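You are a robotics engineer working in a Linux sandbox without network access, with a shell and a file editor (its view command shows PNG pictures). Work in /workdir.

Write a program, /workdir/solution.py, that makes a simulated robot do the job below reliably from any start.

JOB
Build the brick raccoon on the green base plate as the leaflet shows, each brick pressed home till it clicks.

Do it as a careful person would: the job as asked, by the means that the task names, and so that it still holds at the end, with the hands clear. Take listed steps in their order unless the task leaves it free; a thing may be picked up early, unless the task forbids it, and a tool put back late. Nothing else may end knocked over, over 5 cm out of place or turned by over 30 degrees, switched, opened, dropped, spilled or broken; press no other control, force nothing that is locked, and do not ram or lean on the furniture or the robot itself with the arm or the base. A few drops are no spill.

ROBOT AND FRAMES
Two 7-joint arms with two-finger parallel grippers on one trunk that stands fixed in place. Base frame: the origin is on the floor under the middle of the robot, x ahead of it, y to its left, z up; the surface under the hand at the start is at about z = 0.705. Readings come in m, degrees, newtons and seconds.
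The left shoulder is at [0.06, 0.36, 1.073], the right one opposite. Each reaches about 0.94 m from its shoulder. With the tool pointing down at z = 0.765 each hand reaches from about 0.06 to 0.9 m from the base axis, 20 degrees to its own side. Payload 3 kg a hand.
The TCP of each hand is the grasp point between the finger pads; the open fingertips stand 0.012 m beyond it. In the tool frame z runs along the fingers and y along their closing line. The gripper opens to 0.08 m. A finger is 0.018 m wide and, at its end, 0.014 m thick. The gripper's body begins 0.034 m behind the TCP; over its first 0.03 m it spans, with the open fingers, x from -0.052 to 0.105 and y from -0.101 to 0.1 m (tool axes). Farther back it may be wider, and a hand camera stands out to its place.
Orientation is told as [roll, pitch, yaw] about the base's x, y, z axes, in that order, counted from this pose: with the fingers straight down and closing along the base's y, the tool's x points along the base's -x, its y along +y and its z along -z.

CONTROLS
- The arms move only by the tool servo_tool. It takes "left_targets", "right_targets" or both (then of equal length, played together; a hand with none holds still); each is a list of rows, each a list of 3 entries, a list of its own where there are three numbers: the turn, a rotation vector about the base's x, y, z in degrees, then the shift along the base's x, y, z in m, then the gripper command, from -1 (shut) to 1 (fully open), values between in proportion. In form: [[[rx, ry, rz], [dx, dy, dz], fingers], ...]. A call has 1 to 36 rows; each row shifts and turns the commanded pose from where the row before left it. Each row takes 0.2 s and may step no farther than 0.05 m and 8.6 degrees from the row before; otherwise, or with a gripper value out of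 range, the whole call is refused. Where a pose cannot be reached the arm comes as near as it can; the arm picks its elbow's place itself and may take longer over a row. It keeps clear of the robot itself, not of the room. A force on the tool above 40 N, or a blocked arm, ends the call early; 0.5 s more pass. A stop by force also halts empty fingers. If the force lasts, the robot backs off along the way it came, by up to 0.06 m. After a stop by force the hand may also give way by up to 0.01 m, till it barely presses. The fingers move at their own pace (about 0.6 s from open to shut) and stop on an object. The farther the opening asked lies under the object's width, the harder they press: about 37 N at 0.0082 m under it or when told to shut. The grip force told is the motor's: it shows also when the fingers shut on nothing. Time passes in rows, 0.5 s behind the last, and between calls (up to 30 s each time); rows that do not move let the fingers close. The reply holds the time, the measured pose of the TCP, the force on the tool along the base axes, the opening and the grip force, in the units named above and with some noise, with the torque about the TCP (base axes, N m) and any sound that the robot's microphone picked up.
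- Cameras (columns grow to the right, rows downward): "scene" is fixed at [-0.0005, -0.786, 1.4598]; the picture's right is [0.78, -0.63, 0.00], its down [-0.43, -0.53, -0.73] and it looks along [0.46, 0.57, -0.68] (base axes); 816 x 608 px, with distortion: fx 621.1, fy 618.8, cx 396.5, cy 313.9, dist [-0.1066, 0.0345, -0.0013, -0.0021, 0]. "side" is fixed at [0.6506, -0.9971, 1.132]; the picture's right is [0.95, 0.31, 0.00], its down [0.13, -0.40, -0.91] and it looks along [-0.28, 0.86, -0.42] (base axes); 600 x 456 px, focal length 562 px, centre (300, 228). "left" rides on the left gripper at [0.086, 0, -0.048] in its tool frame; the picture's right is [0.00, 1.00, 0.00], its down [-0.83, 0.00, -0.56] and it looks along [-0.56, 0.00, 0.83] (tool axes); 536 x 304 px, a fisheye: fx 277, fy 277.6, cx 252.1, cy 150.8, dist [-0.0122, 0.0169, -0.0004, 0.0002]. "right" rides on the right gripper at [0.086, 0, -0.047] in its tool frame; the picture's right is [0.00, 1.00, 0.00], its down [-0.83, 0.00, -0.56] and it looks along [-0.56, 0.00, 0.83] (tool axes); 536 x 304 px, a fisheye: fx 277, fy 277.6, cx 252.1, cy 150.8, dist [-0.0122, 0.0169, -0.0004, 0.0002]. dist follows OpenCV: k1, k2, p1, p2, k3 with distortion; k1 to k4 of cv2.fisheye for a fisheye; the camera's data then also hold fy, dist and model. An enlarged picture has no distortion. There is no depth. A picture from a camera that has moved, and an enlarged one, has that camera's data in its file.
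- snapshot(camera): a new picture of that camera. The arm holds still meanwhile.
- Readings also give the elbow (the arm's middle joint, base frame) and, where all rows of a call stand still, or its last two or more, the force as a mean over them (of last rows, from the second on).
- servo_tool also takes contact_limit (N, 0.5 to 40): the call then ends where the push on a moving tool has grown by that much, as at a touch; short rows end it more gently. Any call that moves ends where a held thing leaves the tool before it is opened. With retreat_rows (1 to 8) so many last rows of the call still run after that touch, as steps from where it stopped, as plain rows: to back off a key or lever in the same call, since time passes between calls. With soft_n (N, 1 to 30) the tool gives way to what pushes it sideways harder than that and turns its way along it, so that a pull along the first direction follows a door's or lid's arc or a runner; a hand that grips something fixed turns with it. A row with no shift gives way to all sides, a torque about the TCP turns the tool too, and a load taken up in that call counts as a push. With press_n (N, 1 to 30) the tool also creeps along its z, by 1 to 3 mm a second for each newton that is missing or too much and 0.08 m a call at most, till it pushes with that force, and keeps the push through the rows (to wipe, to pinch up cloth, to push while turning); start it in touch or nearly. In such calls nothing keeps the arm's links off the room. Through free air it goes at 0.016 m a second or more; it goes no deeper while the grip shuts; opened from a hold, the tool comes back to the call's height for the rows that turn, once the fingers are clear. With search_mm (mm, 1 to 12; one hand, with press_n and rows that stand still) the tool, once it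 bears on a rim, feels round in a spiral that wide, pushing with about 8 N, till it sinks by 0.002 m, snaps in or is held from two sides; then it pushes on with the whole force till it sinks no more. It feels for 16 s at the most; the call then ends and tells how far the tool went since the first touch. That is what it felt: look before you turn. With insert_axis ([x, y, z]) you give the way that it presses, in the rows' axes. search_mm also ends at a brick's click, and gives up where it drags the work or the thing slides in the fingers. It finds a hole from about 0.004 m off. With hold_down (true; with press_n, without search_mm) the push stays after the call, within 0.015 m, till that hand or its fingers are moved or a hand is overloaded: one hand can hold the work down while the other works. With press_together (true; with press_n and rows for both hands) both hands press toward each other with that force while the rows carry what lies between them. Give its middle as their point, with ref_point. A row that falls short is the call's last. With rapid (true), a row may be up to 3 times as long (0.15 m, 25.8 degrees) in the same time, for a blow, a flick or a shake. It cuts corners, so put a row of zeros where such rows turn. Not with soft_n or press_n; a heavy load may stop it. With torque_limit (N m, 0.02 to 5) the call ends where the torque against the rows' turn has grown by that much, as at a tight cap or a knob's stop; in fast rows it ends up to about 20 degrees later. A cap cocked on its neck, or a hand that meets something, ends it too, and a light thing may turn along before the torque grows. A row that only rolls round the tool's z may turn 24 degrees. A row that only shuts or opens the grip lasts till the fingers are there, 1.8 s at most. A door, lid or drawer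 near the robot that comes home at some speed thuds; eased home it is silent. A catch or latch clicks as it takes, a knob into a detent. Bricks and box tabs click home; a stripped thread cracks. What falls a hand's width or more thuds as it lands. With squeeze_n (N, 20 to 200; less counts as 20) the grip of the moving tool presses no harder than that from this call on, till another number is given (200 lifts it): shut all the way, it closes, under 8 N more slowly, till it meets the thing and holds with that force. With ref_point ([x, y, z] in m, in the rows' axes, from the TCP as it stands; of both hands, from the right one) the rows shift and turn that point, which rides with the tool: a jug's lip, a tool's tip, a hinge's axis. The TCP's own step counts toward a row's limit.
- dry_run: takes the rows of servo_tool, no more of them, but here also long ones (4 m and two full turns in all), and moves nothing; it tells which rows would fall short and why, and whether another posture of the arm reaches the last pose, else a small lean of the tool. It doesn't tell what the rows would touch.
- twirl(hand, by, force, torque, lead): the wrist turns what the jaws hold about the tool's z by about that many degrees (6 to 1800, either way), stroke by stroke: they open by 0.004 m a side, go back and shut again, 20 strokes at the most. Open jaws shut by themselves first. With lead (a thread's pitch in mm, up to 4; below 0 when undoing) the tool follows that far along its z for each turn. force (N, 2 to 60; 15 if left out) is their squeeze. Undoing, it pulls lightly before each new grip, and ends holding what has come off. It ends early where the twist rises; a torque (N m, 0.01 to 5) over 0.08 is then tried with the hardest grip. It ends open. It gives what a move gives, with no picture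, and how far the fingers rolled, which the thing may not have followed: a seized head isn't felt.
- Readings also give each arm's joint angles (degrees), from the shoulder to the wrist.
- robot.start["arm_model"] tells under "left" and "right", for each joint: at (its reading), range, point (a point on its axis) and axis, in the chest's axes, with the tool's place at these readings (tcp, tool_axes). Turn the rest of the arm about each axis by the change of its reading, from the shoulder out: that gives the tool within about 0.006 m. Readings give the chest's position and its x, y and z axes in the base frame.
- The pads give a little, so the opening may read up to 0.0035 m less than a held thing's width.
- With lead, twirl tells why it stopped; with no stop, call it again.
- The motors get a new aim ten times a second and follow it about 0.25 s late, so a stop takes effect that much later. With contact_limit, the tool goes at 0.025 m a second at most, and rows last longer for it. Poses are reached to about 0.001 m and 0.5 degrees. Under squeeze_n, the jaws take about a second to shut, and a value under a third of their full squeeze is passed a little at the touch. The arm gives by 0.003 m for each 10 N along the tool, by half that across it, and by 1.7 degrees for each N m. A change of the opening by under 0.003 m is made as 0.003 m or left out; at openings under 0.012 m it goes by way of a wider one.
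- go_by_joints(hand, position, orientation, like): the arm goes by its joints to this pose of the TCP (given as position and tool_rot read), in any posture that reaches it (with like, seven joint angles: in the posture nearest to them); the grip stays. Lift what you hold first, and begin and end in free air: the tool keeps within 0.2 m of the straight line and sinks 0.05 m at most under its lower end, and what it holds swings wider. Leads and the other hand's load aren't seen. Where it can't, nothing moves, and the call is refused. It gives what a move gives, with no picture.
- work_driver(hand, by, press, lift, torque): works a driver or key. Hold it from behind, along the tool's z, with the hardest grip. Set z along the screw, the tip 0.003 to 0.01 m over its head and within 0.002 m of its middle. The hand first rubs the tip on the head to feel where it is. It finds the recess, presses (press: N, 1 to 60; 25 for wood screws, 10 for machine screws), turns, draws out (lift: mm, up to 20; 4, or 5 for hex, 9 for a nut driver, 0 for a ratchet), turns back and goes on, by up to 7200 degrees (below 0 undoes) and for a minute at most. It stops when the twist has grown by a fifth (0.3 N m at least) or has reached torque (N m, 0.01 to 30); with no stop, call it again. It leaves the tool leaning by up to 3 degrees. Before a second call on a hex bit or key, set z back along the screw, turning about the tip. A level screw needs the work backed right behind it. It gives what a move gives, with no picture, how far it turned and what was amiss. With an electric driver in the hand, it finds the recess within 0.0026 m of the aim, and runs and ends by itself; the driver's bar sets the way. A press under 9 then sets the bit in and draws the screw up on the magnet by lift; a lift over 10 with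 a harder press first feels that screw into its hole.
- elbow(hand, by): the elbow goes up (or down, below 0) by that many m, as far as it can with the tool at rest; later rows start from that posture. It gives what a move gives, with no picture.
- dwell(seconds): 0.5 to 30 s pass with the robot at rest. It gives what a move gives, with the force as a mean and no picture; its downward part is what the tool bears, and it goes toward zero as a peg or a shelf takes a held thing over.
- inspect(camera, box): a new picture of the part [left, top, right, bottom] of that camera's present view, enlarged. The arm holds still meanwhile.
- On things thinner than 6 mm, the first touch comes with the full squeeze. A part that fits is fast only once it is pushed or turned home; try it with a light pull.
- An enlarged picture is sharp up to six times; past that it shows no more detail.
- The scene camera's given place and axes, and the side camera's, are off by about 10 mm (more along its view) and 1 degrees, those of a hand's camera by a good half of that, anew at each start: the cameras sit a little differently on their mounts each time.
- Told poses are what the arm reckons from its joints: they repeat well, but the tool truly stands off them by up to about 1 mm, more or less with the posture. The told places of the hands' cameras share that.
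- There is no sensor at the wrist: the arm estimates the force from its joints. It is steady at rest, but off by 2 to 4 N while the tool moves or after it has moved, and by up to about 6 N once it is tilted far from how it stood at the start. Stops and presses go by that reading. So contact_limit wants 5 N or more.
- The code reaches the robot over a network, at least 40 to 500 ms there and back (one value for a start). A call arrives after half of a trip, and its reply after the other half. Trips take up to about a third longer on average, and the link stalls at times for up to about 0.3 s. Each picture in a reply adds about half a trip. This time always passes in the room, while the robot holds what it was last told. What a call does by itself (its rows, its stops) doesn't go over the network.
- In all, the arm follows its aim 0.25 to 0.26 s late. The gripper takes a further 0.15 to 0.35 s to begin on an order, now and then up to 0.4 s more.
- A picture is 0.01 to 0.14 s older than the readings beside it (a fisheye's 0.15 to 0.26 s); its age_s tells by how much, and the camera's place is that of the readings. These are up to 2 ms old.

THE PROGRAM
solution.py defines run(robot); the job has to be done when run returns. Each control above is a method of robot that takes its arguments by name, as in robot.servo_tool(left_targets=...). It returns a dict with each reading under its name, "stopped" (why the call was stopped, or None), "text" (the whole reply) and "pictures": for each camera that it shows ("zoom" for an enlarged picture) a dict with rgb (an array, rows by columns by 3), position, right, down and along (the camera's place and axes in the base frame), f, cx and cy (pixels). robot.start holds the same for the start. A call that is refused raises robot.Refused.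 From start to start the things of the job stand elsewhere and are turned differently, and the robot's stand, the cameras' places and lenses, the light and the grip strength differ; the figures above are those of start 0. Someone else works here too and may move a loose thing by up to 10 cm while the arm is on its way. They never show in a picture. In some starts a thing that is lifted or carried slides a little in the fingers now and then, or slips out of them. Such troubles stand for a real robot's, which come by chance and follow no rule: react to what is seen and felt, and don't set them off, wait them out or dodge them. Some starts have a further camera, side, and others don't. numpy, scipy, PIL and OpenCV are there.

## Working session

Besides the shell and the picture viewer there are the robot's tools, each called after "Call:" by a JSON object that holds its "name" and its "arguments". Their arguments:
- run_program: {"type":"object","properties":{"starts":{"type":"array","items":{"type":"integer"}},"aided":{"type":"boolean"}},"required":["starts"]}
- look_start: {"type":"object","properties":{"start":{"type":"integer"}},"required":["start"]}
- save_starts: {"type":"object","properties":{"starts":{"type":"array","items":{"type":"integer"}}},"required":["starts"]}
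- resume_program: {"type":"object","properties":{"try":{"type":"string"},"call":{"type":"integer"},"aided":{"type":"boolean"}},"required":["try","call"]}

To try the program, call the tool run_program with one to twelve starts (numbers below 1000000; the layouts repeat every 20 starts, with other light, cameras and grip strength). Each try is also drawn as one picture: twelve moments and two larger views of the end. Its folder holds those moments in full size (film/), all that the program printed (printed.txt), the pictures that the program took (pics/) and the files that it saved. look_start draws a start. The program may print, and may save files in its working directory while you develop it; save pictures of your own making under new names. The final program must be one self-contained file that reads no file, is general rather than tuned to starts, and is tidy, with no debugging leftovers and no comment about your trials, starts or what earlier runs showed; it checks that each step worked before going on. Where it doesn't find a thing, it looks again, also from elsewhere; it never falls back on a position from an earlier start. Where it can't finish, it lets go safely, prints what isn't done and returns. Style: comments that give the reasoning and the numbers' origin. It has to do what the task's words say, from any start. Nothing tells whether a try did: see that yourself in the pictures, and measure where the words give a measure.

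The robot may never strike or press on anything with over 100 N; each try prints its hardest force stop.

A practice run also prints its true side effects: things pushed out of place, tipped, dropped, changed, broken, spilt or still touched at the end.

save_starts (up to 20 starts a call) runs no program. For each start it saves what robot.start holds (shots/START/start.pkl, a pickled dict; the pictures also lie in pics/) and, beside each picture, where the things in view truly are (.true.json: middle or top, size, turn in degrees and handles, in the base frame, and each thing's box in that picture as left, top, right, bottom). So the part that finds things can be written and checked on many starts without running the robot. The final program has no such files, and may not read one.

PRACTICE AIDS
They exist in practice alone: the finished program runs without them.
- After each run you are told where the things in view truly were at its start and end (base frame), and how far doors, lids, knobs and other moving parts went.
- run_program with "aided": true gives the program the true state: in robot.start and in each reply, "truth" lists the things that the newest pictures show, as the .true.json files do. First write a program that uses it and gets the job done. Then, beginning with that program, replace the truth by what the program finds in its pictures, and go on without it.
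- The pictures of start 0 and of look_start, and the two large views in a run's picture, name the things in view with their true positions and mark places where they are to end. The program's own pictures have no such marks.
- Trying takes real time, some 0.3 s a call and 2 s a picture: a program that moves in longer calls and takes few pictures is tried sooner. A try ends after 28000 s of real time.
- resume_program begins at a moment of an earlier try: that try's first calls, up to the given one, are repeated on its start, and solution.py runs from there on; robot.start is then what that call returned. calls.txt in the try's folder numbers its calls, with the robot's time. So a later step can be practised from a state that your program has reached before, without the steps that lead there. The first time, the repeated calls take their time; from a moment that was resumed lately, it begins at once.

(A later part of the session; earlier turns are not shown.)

```bash
cd /workdir && grep "FILL\|PRESS\|heard\|THUMB.*True\|finish\|FIRM\|FOUND\|HANG\|stopped.*limit" runs/051_start330/log.txt | grep -v "finish True joined [0-9]* built [0-9]* $" | awk -F'[][ ]' '$2>=330 && $2<=720' | cut -c1-210
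```

```text
[337 600s]   PRESS True taken slope at (-0.0 0.1) 3.2|7 1.3|7 0.2|8 0.2|-1 drift (-0.6 -0.1)
[340 602s] == FILL step 6: white 2x6 at stud -1
[357 629s]   PRESS True taken 2x6 at (-0.6 0.3) 3.4|4 3.2|8 3.1|11 2.9|14 2.9|18 0.2|19 0.1|22 -0.0|2 drift (-0.8 -0.1)
[360 632s] == FILL step 7: grey 2x2 at stud -1
[381 670s]   PRESS True taken 2x2 at (-0.1 -0.2) 2.8|5 2.6|8 0.7|8 -0.3|11 -0.3|1 drift (-0.3 -0.1)
[384 673s] == FILL step 7: black 2x2 at stud -3
[404 709s]   PRESS True taken 2x2 at (-0.3 -0.0) 2.8|6 2.5|9 2.1|11 -0.5|9 -0.5|1 drift (0.2 -0.5)
[407 712s] == FILL step 7: black 2x2 at stud +1
[427 745s]   PRESS False BLOCKED 2x2 at (-0.1 -0.0) 3.7|6 3.7|10 3.6|13 3.6|15 3.6|21 3.7|7 3.9|1 drift (-0.4 0.6)
[438 757s]   PRESS True taken 2x2 at (-0.1 0.0) 2.8|5 2.5|10 0.4|10 -0.7|11 -0.7|2 drift (-0.3 0.5)
[441 760s] == FILL step 8: grey 2x6 at stud -1
[464 796s]   PRESS False taken 2x6 at (-0.2 -0.2) 3.2|5 3.2|8 3.2|12 3.0|18 3.0|21 2.9|24 2.8|27 2.8|28 2.8|30 2.7|32 2.6|33 2.5|4 2.5|-0 drift (-0.1 -0.3)
[484 820s]   servo right 2 {} pos [0.6688, 0.0233, 0.8635] F [-0.9, 0.5, 2.5] w 0.0101 stops so far: 1, the hardest at 40 N | stopped in row 2 (right hand): the force on the tool passed its limit at 40 N (the r
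[486 822s]   PRESS False taken None at (-0.5 0.3) 2.5|5 2.4|9 2.4|12 2.4|15 2.4|18 2.4|22 2.4|25 1.9|27 1.0|27 1.0|28 0.9|31 0.9|33 0.9|35 1.1|32 0.5|30 0.5|2 0.5|2 0.5|2 drift (-0.2 0.0)
[499 836s]   servo right 2 {} pos [0.7005, 0.0089, 0.8632] F [1.5, -2.4, 29.6] w 0.0 heard: pop | stops so far: 1, the hardest at 40 N
[500 839s]   servo right 8 {} pos [0.6992, 0.0096, 0.863] F [-0.6, -0.6, 0.7] w 0.0 heard: click | stops so far: 1, the hardest at 40 N
[501 840s]   PRESS True taken None at (0.4 0.3) 1.1|3 1.2|6 1.2|9 1.2|14 1.1|16 0.8|19 0.7|22 0.3|25 0.2|28 0.2|30 -0.0|1 -0.0|0 drift (-0.5 0.4)
[522 864s]   PRESS False taken None at (0.1 -0.6) 0.3|0 0.1|3 -0.0|7 -0.0|9 -0.0|14 -0.0|16 -0.0|20 -0.0|23 -0.1|26 -0.1|30 -0.1|32 -0.1|34 0.3|33 -0.0|31 0.1|31 -0.3|30 -0.1|1 -0.1|0 drift (0.6 -1.6)
[545 891s]   PRESS False taken None at (-0.0 -0.1) -0.1|0 -0.2|3 -0.2|6 -0.2|10 -0.2|12 -0.2|16 -0.2|20 -0.2|22 -0.3|27 -0.3|28 -0.3|30 -0.3|31 -0.3|33 0.1|31 -0.3|34 -0.0|33 -0.2|33 -0.0|2 0.1|0 drift (1.3 -1.
[567 917s]   PRESS False taken None at (0.0 -0.3) -0.0|-0 -0.1|3 -0.1|6 -0.1|9 -0.1|13 -0.1|16 -0.1|19 -0.1|22 -0.1|25 -0.1|30 -0.1|31 -0.1|32 -0.1|34 0.3|32 -0.1|32 0.1|32 -0.2|31 0.1|1 0.1|1 drift (0.5 0.1)
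[589 943s]   PRESS False taken None at (0.2 0.5) 0.1|1 -0.2|4 -0.3|7 -0.3|11 -0.3|14 -0.3|17 -0.3|20 -0.3|23 -0.3|28 -0.3|30 -0.3|30 -0.3|32 -0.3|34 -0.0|33 -0.0|29 0.2|32 -0.0|32 0.2|3 -0.0|2 drift (1.6 -1.0)
[591 944s]   finish True joined 17 built 18 DOUBT
[610 968s]   PRESS False taken None at (0.5 -0.3) -0.2|3 -0.3|5 -0.3|9 -0.3|13 -0.3|16 -0.3|19 -0.3|22 -0.3|25 -0.3|30 -0.3|31 -0.3|33 -0.3|34 0.1|30 -0.2|28 0.1|29 -0.0|30 0.3|1 0.3|-0 drift (1.1 -0.8)
[632 994s]   PRESS False taken None at (0.1 0.4) -0.1|1 -0.1|4 -0.1|8 -0.1|12 -0.1|14 -0.1|17 -0.1|20 -0.1|24 -0.1|28 -0.1|29 -0.1|31 -0.1|32 -0.1|34 0.1|31 -0.1|32 -0.1|34 0.4|3 19.8|-2 39.7|-2 drift (6.7 -7.3
[654 1020s]   PRESS False taken None at (0.1 -1.1) 0.1|1 -0.3|2 -0.3|5 -0.3|7 -0.3|12 -0.4|16 -0.4|19 -0.4|22 -0.4|25 -0.4|29 -0.4|31 -0.4|32 -0.4|34 -0.1|32 -0.2|33 0.1|34 0.3|31 0.1|-2 0.1|-2 drift (0.3 -0.1)
[676 1046s]   PRESS False taken None at (-0.6 1.1) -0.1|1 -0.3|4 -0.3|7 -0.3|10 -0.3|14 -0.3|17 -0.3|21 -0.3|23 -0.3|26 -0.3|30 -0.2|31 -0.2|32 -0.3|34 0.1|33 -0.3|30 -0.1|31 -0.2|31 0.1|-0 0.1|-1 drift (0.3 -0
[699 1073s]   PRESS False taken None at (0.4 -0.5) 0.4|0 -0.0|4 -0.0|6 -0.0|10 -0.0|12 -0.0|17 -0.0|20 -0.0|23 -0.0|25 -0.0|28 -0.0|28 -0.0|31 -0.0|33 -0.0|35 0.2|34 -0.1|33 0.2|34 -0.0|32 0.3|-0 0.3|-2 drift (
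[716 1093s]   servo right 2 {} pos [0.6907, 0.0228, 0.8629] F [-1.5, -0.7, 1.3] w 0.0 stops so far: 2, the hardest at 40 N | stopped in row 2 (right hand): the force on the tool passed its limit at 40 N (the re
[718 1095s]   PRESS False taken None at (-0.1 -0.7) -0.2|4 -0.1|4 -0.2|8 -0.2|11 -0.2|15 -0.2|18 -0.2|22 -0.2|24 -0.2|28 -0.2|31 -0.2|32 -0.2|34 0.1|30 -0.1|1 -0.1|-2 -0.1|-2 drift (0.3 -0.0)
[720 1096s] FIRM done 17 18
[720 1096s] == FILL step 9: black slope at stud -3
```

```bash
cd /workdir && tail -n 42 runs/051_start331/log.txt | cut -c1-220
```

```text
[420 738s]   PRESS True taken 2x2 at (-0.1 0.1) 3.5|5 3.4|8 0.8|8 0.2|11 0.2|-0 drift (-0.4 0.1)
[423 741s]   track {} ('q 0.73', '(0.7148 0.0075 0.7051 y31.4)', 'tilt', [-0.19, 0.09], 'last 0.73') cpu 0.6
[423 741s]   finish True joined 16 built 16 
[423 741s] == FILL step 7: black 2x2 at stud +1
[423 741s] PLAN step 7: black 2x2 at stud +1 -> ('right', 'black', '2x2', '(0.5642 -0.4734 0.7044 y13.9)', 'grip', [0.0, 0.0, 19.5], 'open 41', 'cost 0.1', 'slot') cpu 0.0
[425 746s]   notice [('black', '2x2', 0.87, 0.23)] patches 0 missing [] cpu 0.7
[425 746s] PLAN step 7: black 2x2 at stud +1 -> ('right', 'black', '2x2', '(0.5642 -0.4733 0.7043 y13.9)', 'grip', [0.0, 0.0, 19.5], 'open 41', 'cost 0.1', 'slot') cpu 0.0
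[428 753s]   pick True w 0.0309
[430 757s]   held q 0.83 [-0.23  0.26 -0.72] mm rot [-0. -0.  0.] cpu 0.2
[430 757s]   track {} ('q 0.82', '(0.7145 0.0073 0.7055 y31.2)', 'tilt', [-0.11, 0.05], 'last 0.64') cpu 0.4
[432 760s]   held q 0.91 [-0.68  0.13  7.88] mm rot [-0.   25.94  0.01] cpu 0.2
[432 760s]   track {} ('q 0.82', '(0.7148 0.0080 0.7057 y31.4)', 'tilt', [0.03, -0.08], 'last 0.72') cpu 0.4
[434 764s]   held q 0.83 [ 2.87 -0.03 -6.94] mm rot [ -0.   -25.34  -0.  ] cpu 0.2
[437 770s] REGRIP put aside
[437 770s] PLAN step 7: black 2x2 at stud +1 -> ('left', 'black', '2x2', '(0.6098 0.0380 0.7048 y-58.8)', 'grip', [0.0, 0.0, 19.5], 'open 41', 'cost 0.0', 'slot') cpu 0.0
[439 777s]    elbow {'hand': 'right', 'by': 0.2} [-4, -28, -16, 149, -9, 58, -14] [0.4194, -0.5003, 1.0498] right hand out of reach, approached as far as the arm can: row 1
[441 781s]   notice [('black', '2x2', 0.83, 0.2)] patches 0 missing [] cpu 0.9
[441 781s] PLAN step 7: black 2x2 at stud +1 -> ('left', 'black', '2x2', '(0.6092 0.0383 0.7044 y-59.0)', 'grip', [0.0, 0.0, 19.5], 'open 41', 'cost 0.0', 'slot') cpu 0.0
[444 789s]   pick True w 0.0309
[446 793s]   held q 0.83 [ 0.19  0.34 -0.42] mm rot [-0. -0.  0.] cpu 0.2
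[446 793s]   track {} ('q 0.69', '(0.7160 0.0079 0.7051 y30.8)', 'tilt', [-0.14, 0.03], 'last 0.36') cpu 0.4
[447 795s]   servo left 3 {'contact_limit': 8} pos [0.7315, 0.0163, 0.8497] F [0.0, -1.1, 0.8] w 0.0309 stopped in row 2 (left hand): the force on the tool changed by as much as was asked; the commanded pose now lies on 
[449 797s]   held q 0.83 [-0.35  0.11 -0.43] mm rot [-0. -0.  0.] cpu 0.2
[449 797s]   track {} ('q 0.70', '(0.7163 0.0079 0.7052 y30.8)', 'tilt', [-0.08, 0.08], 'last 0.38') cpu 0.4
[450 799s]   servo left 3 {'contact_limit': 8} pos [0.7312, 0.0167, 0.8496] F [-0.8, 0.9, 0.3] w 0.0309 stopped in row 2 (left hand): the force on the tool changed by as much as was asked; the commanded pose now lies on 
[452 800s]   held q 0.82 [-0.17 -0.01  0.26] mm rot [-0. -0. -0.] cpu 0.2
[452 800s]   track {} ('q 0.70', '(0.7165 0.0077 0.7050 y30.8)', 'tilt', [-0.06, 0.11], 'last 0.37') cpu 0.4
[453 803s]   servo left 3 {'contact_limit': 8} pos [0.7315, 0.0163, 0.8452] F [0.7, -1.1, -0.8] w 0.0309 heard: click | stopped in row 2 (left hand): the force on the tool changed by as much as was asked; the commanded p
[455 805s]   held q 0.86 [-0.57  0.18 -0.47] mm rot [-0.  0.  0.] cpu 0.2
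[455 805s]   track {} None cpu 0.5
[456 809s]   servo left 11 {} pos [0.6725, 0.0266, 1.0101] F [1.1, -1.8, -4.0] w 0.0309 heard: pop
[457 809s]   track {} None cpu 0.8
[457 809s]   track {'wide': True} None cpu 2.9
[459 815s]   track {} None cpu 1.1
[459 815s]   track {'wide': True} None cpu 3.6
[461 822s]   track {} None cpu 0.9
[461 822s]   track {'wide': True} None cpu 3.4
[462 829s]   servo left 14 {} pos [0.6218, 0.0392, 0.8448] F [0.5, -0.6, 0.0] w 0.0312 stops so far: 1, the hardest at 40 N | stopped in row 10 (left hand): the force on the tool passed its limit at 40 N (the readings ar
[463 829s]   held q 0.80 [ 0.33 -0.37 -0.26] mm rot [ 0.    0.   -0.01] cpu 0.2
[464 831s]   servo left 5 {'contact_limit': 8} pos [0.6223, 0.0389, 0.8448] F [0.9, -0.4, -0.2] w 0.0311 stops so far: 1, the hardest at 40 N | stopped in row 1 (left hand): the force on the tool changed by as much as wa
[466 833s] REGRIP put aside
[468 839s]    elbow {'hand': 'left', 'by': 0.2} [-9, -27, -11, 149, -6, 58, -16] [0.4206, 0.4995, 1.0491] left hand out of reach, approached as far as the arm can: row 1 | stops so far: 1, the hardest at 40 N
```

```bash
cd /workdir && cat src/60_build.py
```

```text
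# ---- Doing the job

# Where a brick is tried, along the tool's x and y, if it lands on top of the studs. It finds its way onto them
# from about 0.8 mm off, and the pictures are least sure along x, toward the camera.
NUDGES = sorted(lattice(2.8 * MM, 1.4 * MM, step=0.7 * MM), key=lambda shift: norm(shift * [1, 1.5, 0]))
SEATED = 2 * MM         # a brick that is on its studs but not yet home stands 2.7 to 3.5 mm high
STUD_FORCE = 2.7        # newtons; each stud takes 2.5 to 2.7 to go in
HARDEST = 33.0          # newtons; at 40 the robot stops the arm, and a little before that the pads start to slide


# What a push came to: whether the brick clicked, whether the studs have at least taken it, and where the TCP was
# at the first touch.
Push = collections.namedtuple("Push", "clicked taken touch")


class Stuck(Exception):
    """The job can't go on."""


def held_pose(view, arm, shape, expected, blockers):
    """Fit of the brick in the fingers. It can have slid along the pads and turned about the closing line only."""
    model, axes = MODELS[shape], arm.tool[:3, :3]
    starts = [spun(expected, a, axes[:, 1], arm.tool[:3, 3]) for a in (0, -4, 4, -8, 8, -13, 13, -19, 19, -26, 26)]
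    shifts = lattice(12 * MM, 0, 10 * MM, MM) @ axes.T
    found = EdgeMaps(view, arm.tool[:3, 3], 0.45 * MM).best(model, starts, shifts, 3, blockers)
    fits = [fit_model(model, start, [view], [3 * MM, 0.7 * MM, 3 * MM, 0.1, 3, 0.2], axes, blockers=blockers)
            for start in [expected] + [T for _, T in found]]
    # On a long brick, a fit one stud off is nearly as good; the grip as it was last seen has the benefit of the doubt.
    turned = max(fits, key=lambda fit: fit.quality - 5 * norm(fit.pose[:3, 3] - expected[:3, 3]))
    # From the camera's side, 4 degrees of turn can look like 0.4 mm of shift. So the known turn stands unless
    # it fits worse, and clearly so if the brick has not slid.
    start = pose(carry(turned.pose, model.middle) - expected[:3, :3] @ model.middle, expected[:3, :3])
    same = fit_model(model, start, [view], [3 * MM, 0.7 * MM, 3 * MM, 0.1, 0.03, 0.2], axes, blockers=blockers)
    slid = norm((same.pose - expected)[:3, 3]) > 1.8 * MM
    return same if same.quality > turned.quality - (0.08 if slid else 0.2) else turned


class Builder:
    """Does the job: looks the table over, then fetches and presses brick after brick."""

    def __init__(self, robot):
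        self.link = Link(robot)
        self.arms = [Arm(self.link, "left"), Arm(self.link, "right")]
        self.active = None
        self.scene = self.planner = None
        self.move = None        # the move under way
        self.held = None        # its brick while that is in the hand, with its pose in the tool frame
        self.sightings = 0      # how many pictures have shown it so
        self.fresh = []         # the bricks seen from close by since anything was last touched
        self.hanging = False    # whether the last picture showed the building lifted by the held brick
        self.slipped = False    # whether any brick has fallen out of the fingers

    # Moving about

    def park(self, arm):
        rest = tool_pose((0.42, arm.sign * 0.5, 1.05))
        if self.planner:
            arm.follow(self.planner.route(arm, rest, self.load()))
        else:
            arm.go(rest)
        if arm.wound_up:
            arm.unwind()
        arm.raise_elbow()

    def load(self):
        """Points of the held brick in the tool frame."""
        return carry(self.held.pose, self.held.solid.hull) if self.held else np.zeros((0, 3))

    def travel(self, arm, goal, opening=None, rest=1):
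        """Go to a pose over all that is in the way. Only one arm is over the work at a time."""
        if self.active not in (None, arm):
            self.park(self.active)
        self.active = arm
        arm.opening = arm.opening if opening is None else opening
        arrived = arm.follow(self.planner.route(arm, goal, self.load()) + [goal] * rest)
        if not arrived and arm.wound_up:
            self.park(arm)
            arrived = arm.follow(self.planner.route(arm, goal, self.load()) + [goal] * rest)
        arm.raise_elbow()
        return arrived

    def rise(self, arm, by):
        return arm.go(pose(by * UP) @ arm.aim, pace=0.025)

    # Looking

    def overlook(self, arm, point, radius=0.23):
        """A view from 0.36 m above. With the hand pitched by 20 degrees, the camera looks nearly straight down."""
        goal = arm.drawn_in(tool_pose((point[0] + 0.02, point[1], self.scene.table + 0.305), 0, 20))
        self.travel(arm, goal, None if self.held else WIDEST, rest=2)
        return Colours(arm.look(np.append(point[:2], self.scene.table), radius))

    @staticmethod
    def lifted_clear(tool, boxes):
        """The pose, raised till the open hand is 10 mm clear of the boxes."""
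        while clearance(carry(tool, hand_points(WIDEST)), boxes) < 0.01:
            tool = pose(0.01 * UP) @ tool
        return tool

    def look_round(self, point):
        """Views of a point from four sides, 0.27 m off and 44 degrees from the vertical."""
        arm, views, boxes = self.arm_for(point), [], np.vstack([self.scene.boxes(), self.scene.clutter])
        for twist in (-135, -45, 45, 135):
            tool = tool_pose((0, 0, 0), arm.bearing(point) - 45 * arm.sign + twist, -10)
            camera = tool @ arm.mount
            tool = arm.drawn_in(pose(point - 0.27 * camera[:3, 2] - camera[:3, 3]) @ tool)
            self.travel(arm, self.lifted_clear(tool, boxes), WIDEST, rest=2)
            views.append(Colours(arm.look(point, 0.085)))
        return views

    def find_plate(self):
        """A first place for the plate, from the left hand sweeping the middle of the table."""
        arm, table = self.arms[0], 0.705
        self.active = arm
        for x, y in ((0.62, 0.0), (0.55, 0.0), (0.62, 0.2), (0.6, -0.15), (0.42, 0.0)):
            arm.go(arm.drawn_in(tool_pose((x - 0.12, y + 0.1, 1.03), 0, 5)), rest=2)
            fit = find_bare_plate(arm.look(np.array([x, y, table]), 0.27), table)
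            if fit:
                return pose(np.append(fit.pose[:2, 3], table), yaw=yaw_of(fit.pose))
        raise Stuck("the green plate was not found")

    def calibrate(self, arm):
        """Find how the arm's camera sits on its hand, from four slanted views of the bare plate."""
        for _ in range(3):
            plate, views, plates = self.scene.plate[:3, 3], [], []
            for yaw, pitch, roll in ((0, 0, 20), (-45, 12, 0), (0, 0, -20), (45, -12, 0)):
                tool = tool_pose((0, 0, 0), arm.bearing(plate) / 2 + yaw, pitch, roll)
                camera = tool @ arm.mount
                self.travel(arm, arm.drawn_in(pose(plate - 0.23 * camera[:3, 2] - camera[:3, 3]) @ tool), rest=2)
                view = arm.look(plate, 0.115)
                fit = find_bare_plate(view, self.scene.table)
                if fit:
                    views.append(view)
                    plates.append(fit.pose)
            if len(views) == 4:
                correction, found, miss = solve_mount(views, plates)
                if miss < 0.6 * MM:
                    arm.correction, self.scene.plate = correction, found
                    return found[2, 3]
            # The views disagree: the plate may have been moved meanwhile.
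            fit = find_bare_plate(self.overlook(arm, plate).view, self.scene.table)
            if fit:
                self.scene.plate = pose(np.append(fit.pose[:2, 3], self.scene.table), yaw=yaw_of(fit.pose))
        raise Stuck(f"the {arm.side} camera could not be calibrated on the plate")

    def survey(self):
        """Calibrate the cameras and find the plate, the trays, the bricks and what else stands on the table."""
        self.park(self.arms[1])
        scene = self.scene = Scene(self.find_plate())
        self.planner = Planner(scene, self.arms)
        levels, above, behind = [], [], []
        for arm in self.arms:
            levels.append(self.calibrate(arm))
            plate = scene.plate[:3, 3]
            for y in (0.09, 0.3, 0.51):
                above.append((self.overlook(arm, plate + [-0.09, arm.sign * y, 0]), arm.fingers()))
            self.travel(arm, arm.drawn_in(tool_pose((plate[0] + 0.02, plate[1] + arm.sign * 0.25, 1.05))), rest=2)
            behind.append((Colours(arm.look(plate + [0.15, arm.sign * 0.25, 0], 0.33)), arm.fingers()))
        scene.table = scene.plate[2, 3] = np.mean(levels)
        scene.trays = find_trays([colours for colours, _ in above], plate - [0.05, 0, 0], scene.table)
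        for colours, fingers in above:
            scene.notice(colours, fingers, lambda points: scene.work_area(points, 0.045))
        known = scene.parts() + [brick.part for brick in scene.loose]
        scene.set_clutter(find_clutter([(colours, known + fingers) for colours, fingers in above + behind],
                                       plate * [1, 0, 1], scene.table))
        self.planner.face()
        if scene.missing():
            self.scan(None, fallen=False)

    def arm_for(self, point):
        """The arm that is at work if it can look down on the point, or else the one on that side."""
        over = tool_pose((point[0], point[1], self.scene.table + 0.2))
        if self.active and self.active.slack(over) > 0.02 and self.active.sign * point[1] > -0.2:
            return self.active
        return self.arms[int(point[1] < 0)]

    def study(self, point, doubted=None):
        """Look at a point from all round for the missing bricks, and for one there that may not stand as thought."""
        scene = self.scene
        sights = self.look_round(point)
        if doubted in scene.loose:
            scene.loose.remove(doubted)
            scene.name_colours()
        found = scene.find_fallen(sights, point)
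        self.fresh += found
        if doubted and not doubted.stray and all(norm(doubted.middle - brick.middle) > 0.03 for brick in found):
            scene.loose.append(doubted)     # nothing fits better, so the sight from above stands
            scene.name_colours()

    def search(self, around=None):
        """Look for the missing bricks. Unless one has slipped, they most likely stand upright somewhere else."""
        if not self.slipped:
            self.scan(around, fallen=False)
        if self.slipped or self.scene.missing():
            self.scan(around, fallen=True)

    def scan(self, around, fallen):
        """Look the table over, beginning round a point, till no brick is missing; for fallen ones too if so told."""
        scene, studied = self.scene, []
        rows = [np.mean([T[0, 3] for T in scene.trays] or [scene.plate[0, 3]]) + x for x in (-0.06, 0.06)]
        points = [np.array([x, y, scene.table]) for x in rows for y in (0.0, 0.28, 0.55, -0.28, -0.55)]
        if around is not None:
            points = [around] + sorted(points, key=lambda point: norm(point - around))
        for point in points:
            arm, before = self.arm_for(point), list(scene.loose)
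            colours = self.overlook(arm, point, 0.2)
            if norm((point - scene.plate[:3, 3])[:2]) < 0.15:
                scene.find_again(colours, arm.fingers())
            seen, patches = scene.notice(colours, arm.fingers(), lambda points: scene.work_area(points, 0.07))
            if fallen:
                # From above, a brick on its side or top, or propped on a rim, can pass for an upright one.
                for brick in seen:
                    doubt = self.slipped or brick.quality < 0.75 or scene.missing()
                    if doubt and not any(map(brick.overlaps, before)):
                        self.study(brick.middle, brick)
                for places in (patches, scene.hiding_places()):
                    for place in sorted(places, key=lambda place: norm((place - point)[:2])):
                        new = all(norm(place - other) > 0.045 for other in studied)
                        if scene.missing() and new and norm((place - point)[:2]) < 0.16:
                            studied.append(place)
                            self.study(place)
            if not scene.missing():
                return

    def examine(self, move):
        """Look at the move's brick and its neighbours from 0.1 m above, with the hand turned as it will grip."""
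        arm, brick, scene = move.arm, move.brick, self.scene
        if arm.wound_up and arm is self.active:
            self.park(arm)
        if brick.stray:
            return self.recheck(brick)
        above = pose(0.09 * UP) @ brick.pose @ move.grip.pose
        self.travel(arm, self.lifted_clear(above, scene.boxes()), move.opening, rest=2)
        colours = Colours(arm.look(brick.middle, brick.solid.high[0] + 0.065))
        seen, _ = scene.notice(colours, arm.fingers(),
                               lambda points: np.linalg.norm(points - brick.middle, axis=-1) < 0.075)
        self.fresh += seen
        if any(other.overlaps(brick) for other in seen):
            return
        if brick in scene.loose:
            brick.stray = True      # its place isn't bare, so it may lie there some other way up
            self.recheck(brick)
        else:
            self.search(brick.middle)

    def recheck(self, brick):
        """Study a brick that may lie any way up, and search for it if it isn't there."""
        self.study(brick.middle, brick)
        if self.scene.missing():
            self.search(brick.middle)

    def find_building(self, arm):
        """Find the plate again after it was moved."""
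        plate = self.scene.plate[:3, 3]
        for shift in ((-0.03, 0, 0), (-0.08, 0.08, 0), (0.03, -0.08, 0)):
            colours = self.overlook(arm, plate + shift, 0.2)
            fit = self.scene.find_again(colours, self.in_the_way(arm))
            if fit:
                return fit
        raise Stuck("the plate was not found again")

    def in_the_way(self, arm):
        return arm.fingers() + ([(self.held.solid, arm.tool @ self.held.pose)] if self.held else [])

    # Handling

    def holding(self, move):
        """The pads give, so the opening reads up to 3.5 mm under the brick's width; they may also miss its studs."""
        least = 0.6 * HEIGHT if move.grip.askew else move.grip.width - 4 * MM - STUD_HEIGHT * move.brick.stray
        return least < move.arm.width < move.grip.width + 1.5 * MM

    def pick(self, move):
        arm, brick = move.arm, move.brick
        tool = brick.pose @ move.grip.pose
        # The fingers come down along the faces that they will hold, from 10 mm over the brick.
        upward = UP - tool[2, 1] * tool[:3, 1]
        tips = carry(tool, hand_points(move.opening))[:, 2].min()
        height = carry(brick.pose, brick.solid.hull)[:, 2].max() + 0.01 - tips
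        above = pose(height * upward / upward[2]) @ tool
        self.fresh = []
        there = self.travel(arm, above, move.opening) and arm.go(tool, contact_limit=9)
        if there:
            arm.go(arm.aim, opening=SHUT)
< truncated lines 287-299 >
...0
        return True

    def let_go(self, move):
        arm = move.arm
        arm.go(arm.aim, opening=move.grip.width + RELEASE, rest=1)
        self.held, self.hanging = None, False

    def lost(self, move):
        """The brick has slipped out; it will lie somewhere below."""
        self.held, self.slipped = None, True
        move.arm.opening = WIDEST
        self.search(move.arm.tool[:3, 3])

    def sight(self, arm):
        """A view that takes in the held brick and what is under it: all from 12 to 66 degrees off the tool's axis."""
        return Colours(arm.look(carry(arm.tool, (0.01, 0, 0.045)), 0.06))

    def measure_grip(self, arm, view):
        """Update the held brick's pose in the fingers; False if it can't be made out."""
        brick = self.held
        fit = held_pose(view, arm, brick.shape, arm.tool @ brick.pose, arm.fingers() + self.scene.parts())
        if fit.quality < 0.4:
            return False
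        # One picture tells the pose to about 0.4 mm. Unless the brick has slid, the mean of all counts.
        seen = inverse(arm.tool) @ fit.pose
        apart = np.linalg.norm(carry(seen, brick.solid.corners) - carry(brick.pose, brick.solid.corners), axis=1).max()
        self.sightings = self.sightings + 1 if apart < 1.8 * MM else 1
        brick.pose = blend(brick.pose, seen, 1 / min(self.sightings, 3))
        return True

    def set_down(self, move):
        """Put the held brick on the move's free spot."""
        arm, brick, scene = move.arm, self.held, self.scene
        self.travel(arm, pose(0.035 * UP) @ move.goal @ inverse(brick.pose), rest=2)
        if self.holding(move):
            if not brick.stray:
                self.measure_grip(arm, self.sight(arm).view)
            arm.go(pose(0.3 * MM * UP) @ move.goal @ inverse(brick.pose), contact_limit=8)
        if not self.holding(move):
            return self.lost(move)
        self.let_go(move)
        self.rise(arm, 0.03)
        brick.pose, brick.quality = brick.solid.settled(move.goal, scene.floor_at(move.goal[:3, 3])), 0.0
        scene.loose.append(brick)
        if brick.stray:
            self.recheck(brick)

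    def put_aside(self, move):
        """Put the held brick down wherever it can be taken anew."""
        arm, brick = move.arm, self.held
        over = Brick(brick.shape, arm.tool @ brick.pose, 1, 0, 0)
        held = Move(arm, over, move.grip._replace(pose=inverse(brick.pose)), move.opening, 0)
        detour = self.planner.shift(over, self.planner.stays_handy, [held])
        if detour is None:
            raise Stuck("no free spot to put a brick down on")
        self.set_down(detour)

    # Building

    def take_aim(self, arm, seat, colours):
        """From a picture: the pose of the TCP with the held brick in its seat, or None if the building isn't there."""
        scene = self.scene
        fit = scene.track(colours, self.in_the_way(arm))
        if not fit:
            return None
        self.hanging = fit.pose[2, 3] > scene.table + 2.3 * MM
        # Brick and building are fitted in one picture, so most of the camera's error drops out between them.
        plate = scene.plate.copy()
        plate[2, 3] = scene.table if self.hanging else np.clip(fit.pose[2, 3], scene.table - MM, scene.table + MM)
        plate[:2, 3] = (carry(fit.pose, seat[:3, 3]) - plate[:3, :3] @ seat[:3, 3])[:2]
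        return plate @ seat @ inverse(self.held.pose)

    def fit_to_press(self, move, seat):
        """Whether the brick still sits square in the fingers, and they will stay clear of the studs below."""
        grip = inverse(self.held.pose)
        hand = carry(self.scene.plate @ seat @ grip, hand_points(move.grip.width + RELEASE))
        square = -grip[2, 2] > np.cos(np.radians(1.5))
        central = 4 * MM < grip[2, 3] - TIP < 12.5 * MM and norm(grip[:2, 3]) < 6 * MM
        return square and central and clearance(hand, self.scene.boxes()) > 0.8 * MM

    def place(self, move):
        """Bring the held brick to its slot and press it home. False if it has to be fetched anew.

        Each round begins with a picture: first from HOVER over the seat, then (low) from just over the studs.
        """
        arm, slot, scene = move.arm, move.slot, self.scene
        seat = inverse(scene.plate) @ move.goal
        away = sum(np.sign(slot.pose[0, 3] - other.pose[0, 3]) for other in scene.built
                   if other.step == slot.step and abs(other.pose[0, 3] - slot.pose[0, 3]) < 2.5 * PITCH)
        low, missed, unclear, dazzled = False, [], 0, 0
        for _ in range(30):
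            if not low:
                self.travel(arm, pose(HOVER * UP) @ scene.plate @ seat @ inverse(self.held.pose))
            if not self.holding(move):
                self.lost(move)
                return False
            colours = self.sight(arm)
            unclear = 0 if self.measure_grip(arm, colours.view) else unclear + 1
            tool = self.take_aim(arm, seat, colours)
            hanging = bool(missed) and self.hanging
            if not hanging and (unclear > 1 or not self.fit_to_press(move, seat)):
                self.put_aside(move)
                return False
            # If the building keeps being lost from here though it hasn't moved, its last known place has to do.
            if tool is None and dazzled > 1:
                tool = scene.plate @ seat @ inverse(self.held.pose)
            if tool is None or not hanging and norm((tool - arm.tool)[:2, 3]) > 5 * MM:
                before = scene.plate
                if low:
                    self.rise(arm, HOVER)
                elif tool is None:
                    self.find_building(arm)
                unmoved = tool is None and norm((scene.plate - before)[:3, 3]) < 3 * MM
                low, dazzled = False, dazzled + 1 if unmoved else 0
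                continue
            # On the way down the brick keeps 1.2 mm off a neighbour, so as not to land on its edge.
            beside = pose(1.2 * MM * away * scene.plate[:3, 0]) @ tool
            if not low:
                low = arm.go(pose((HOVER - 3 * MM) * UP) @ beside, pose(7 * MM * UP) @ beside, contact_limit=8)
                continue
            if hanging:
                # The studs had taken the brick after all, so it goes straight down from here.
                tool = pose(np.append(arm.tool[:2, 3], tool[2, 3]), arm.tool[:3, :3])
                push = self.press(arm, tool, len(slot.seats))._replace(taken=True)
            else:
                tool = blend(tool, beside, 0.15)
                untried = (shift for shift in NUDGES if all(norm(shift - miss) > 0.45 * MM for miss in missed))
                nudge = next(untried, NUDGES[0])
                arm.home_in(pose(5.5 * MM * UP) @ tool @ pose(nudge), 0.3 * MM, 4)
                push = self.press(arm, tool @ pose(nudge), len(slot.seats))
            if push.taken and self.finish(move, seat, push.clicked):
                return True
            missed.append(carry(inverse(tool), push.touch) * [1, 1, 0])
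            arm.go(pose(7 * MM * UP) @ beside)
        raise Stuck(f"could not seat {slot}")

    def tilts(self, gap):
        """Turns of the tool, in its own frame, to follow a push that has ended this high without a click."""
        if not self.held:
            # Under load the hand leans by up to 0.9 degrees, which can leave a row of studs a hair high.
            # So the fingertips rock to each side, with 3 N less, since one row takes little.
            return [spun(pose(-2 * MM * UP), angle, axis, TIP * UP) for axis in np.eye(3)[:2] for angle in (2, -2)]
        if self.held.shape == "slope" and gap < SEATED:
            # Once it is let go, a slope has no studs on its low side to push on; so that side is tipped down now.
            return [self.held.pose @ pose(axes=turn((0, 1, 0), 4)) @ inverse(self.held.pose)]
        return []

    def press(self, arm, tool, studs):
        """Push toward the pose that the tool has with the brick home, a few newtons more each call, and ease off.

        It ends at the click, or at 10 N more than so many studs take. A harder push on a brick that stands
        askew only levers the joints below it open.
        """
        # Under load the arm gives away from its shoulder too, the more the lower it works. With this much
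        # inward travel the sideways push on the building stays under 2 N.
        inward = unit((arm.shoulder - tool[:3, 3]) * [1, 1, 0]) * (0.7 * (arm.shoulder[2] - tool[2, 3]) + 0.09)
        idle, before, touch = arm.force[2], self.link.sounds.copy(), None
        most = min(HARDEST, idle + 10 + STUD_FORCE * studs)

        def push(depth, target=tool):
            load = max(0.0, depth + (arm.tool - tool)[2, 3] - 4 * MM)
            going = arm.go(pose(load * inward - depth * UP) @ target, pushing=True, pace=3 * MM)
            gap, heard = (arm.tool - tool)[2, 3], self.link.sounds - before
            # A click while the brick is still high comes from a joint farther down.
            return going and not heard["pop"], gap, heard["click"] > 0 and gap < SEATED

        depth = 0.0
        while True:
            going, gap, clicked = push(depth)
            force = arm.force[2]
            if touch is None and force - idle > 4:
                touch = arm.tool[:3, 3]
            sunk = 0.0 if touch is None else touch[2] - arm.tool[2, 3]
            taken = gap < SEATED or gap < 3.8 * MM and sunk > 0.45 * MM
            if clicked or not going or not -SEATED < gap < 5.5 * MM or force > most:
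                break
            depth += (2.2 if force < 26 else 1.2) * MM      # the arm is a spring of about 2 N a millimetre
        for tilt in self.tilts(gap):
            if going and not clicked:
                going, gap, clicked = push(depth, tool @ tilt)
        if not clicked and gap < 5.5 * MM:
            _, gap, clicked = push(max(0.0, -gap), pose(tool[:3, 3], arm.aim[:3, :3]))     # it may yet give way
        arm.go(arm.tool, pushing=True, pace=6 * MM)
        return Push(clicked, taken or gap < SEATED, arm.tool[:3, 3] if touch is None else touch)

    def thumb(self, slot):
        """Push on a brick's studs with the shut fingertips till something clicks.

        A brick clicks only with all its studs home at once, and twelve of them take about all that the arm may
        push. So a long brick goes down an end at a time, by pushes one pitch off its middle, which take a quarter
        less. Farther out they would lever the other end up, or a joint below it.
        """
        for offset in (PITCH, -PITCH, 0.0) if slot.shape == "2x6" else (0.0,):
            arm, tool = self.planner.thumb(slot, offset, self.active)
            if arm and self.travel(arm, pose(8 * MM * UP) @ tool, SHUT, rest=3):
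                joined = self.link.joined
                self.press(arm, tool, len(slot.seats))
                self.rise(arm, 0.012)
                if self.link.joined > joined:
                    return True
                self.scene.track(self.sight(arm), arm.fingers())    # the plate creeps by up to 2 mm a push
        return False

    def shows_home(self, fit):
        """Whether a fit bears the newest brick out. At home over half of its edges match, 3 mm higher under a third."""
        return fit is not None and fit.of(fit.part == len(self.scene.built)) > 0.4

    def finish(self, move, seat, clicked):
        """Let go of a brick that the studs have taken and see it home. If that fails, take hold of it again."""
        arm, brick, scene = move.arm, self.held, self.scene
        self.let_go(move)
        self.rise(arm, 0.03)
        scene.count_built(len(scene.built) + 1)
        for _ in range(2):
            home = self.shows_home(scene.track(self.sight(self.active), self.active.fingers()))
            if home and clicked:
                return True
            clicked = self.thumb(move.slot) or clicked
        if home or clicked and self.shows_home(self.find_building(self.active)):
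            return True
        if clicked:
            raise Stuck(f"{move.slot} clicked but is not seen in its place")
        scene.count_built(len(scene.built) - 1)
        tool = pose(4 * MM * UP) @ scene.plate @ seat @ move.grip.pose
        self.travel(arm, pose(0.03 * UP) @ tool, move.grip.width + RELEASE)
        arm.go(tool, contact_limit=9)
        arm.go(arm.aim, opening=SHUT)
        brick.pose = inverse(move.grip.pose)
        self.held, self.sightings = brick, 0
        return False

    def firm_up(self):
        """A joint has come loose: push on the bricks that are free from above till all have clicked.

        The broadest go first, since a push on them reaches the most joints and can't lever any open.
        """
        for slot in 2 * sorted(self.scene.built[::-1], key=lambda slot: -len(slot.seats)):
            while self.link.joined < len(self.scene.built) and self.thumb(slot):
                pass

    def fill(self, slot):
        searches = 0
        for _ in range(24):
            move = self.planner.next_move(slot)
            if move is None:
                searches += 1
                if searches > 2:
                    raise Stuck(f"no brick within reach for {slot}")
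                self.search()
            elif move.brick not in self.fresh:
                self.examine(move)
            elif self.pick(move):
                if not move.slot:
                    self.set_down(move)
                elif self.place(move):
                    return
        raise Stuck(f"too many tries for {slot}")

    def build(self):
        unheard = 0
        for slot in RACCOON[len(self.scene.built):]:
            self.fill(slot)
            if len(self.scene.built) - self.link.joined > (0 if slot is RACCOON[-1] else unheard):
                self.firm_up()
            unheard = len(self.scene.built) - self.link.joined
        if unheard > 0:
            raise Stuck("a joint has not clicked")

    def withdraw(self):
        """Let go of what is still held, without a fall, and take the hands away from the work."""
        arm = self.active
        if self.held and self.hanging:
            arm.go(pose(-8 * MM * UP) @ arm.aim, contact_limit=6)
        elif self.held:
            with contextlib.suppress(Stuck):
                self.put_aside(self.move)
        if self.held:
            arm.go(pose(np.append(arm.aim[:2, 3], self.scene.table), arm.aim[:3, :3]), contact_limit=6)
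            self.let_go(self.move)
            self.rise(arm, 0.03)
        self.park(arm)


def run(robot):
    builder = Builder(robot)
    try:
        builder.survey()
        builder.build()
        print("The raccoon is built; all its bricks have clicked.")
    except (Stuck, robot.Refused) as reason:
        built = builder.scene.built if builder.scene else []
        print(f"Not finished: {reason}.", *(f"Not built: {slot}." for slot in RACCOON if slot not in built), sep="\n")
    with contextlib.suppress(Stuck, robot.Refused):
        builder.withdraw()
```

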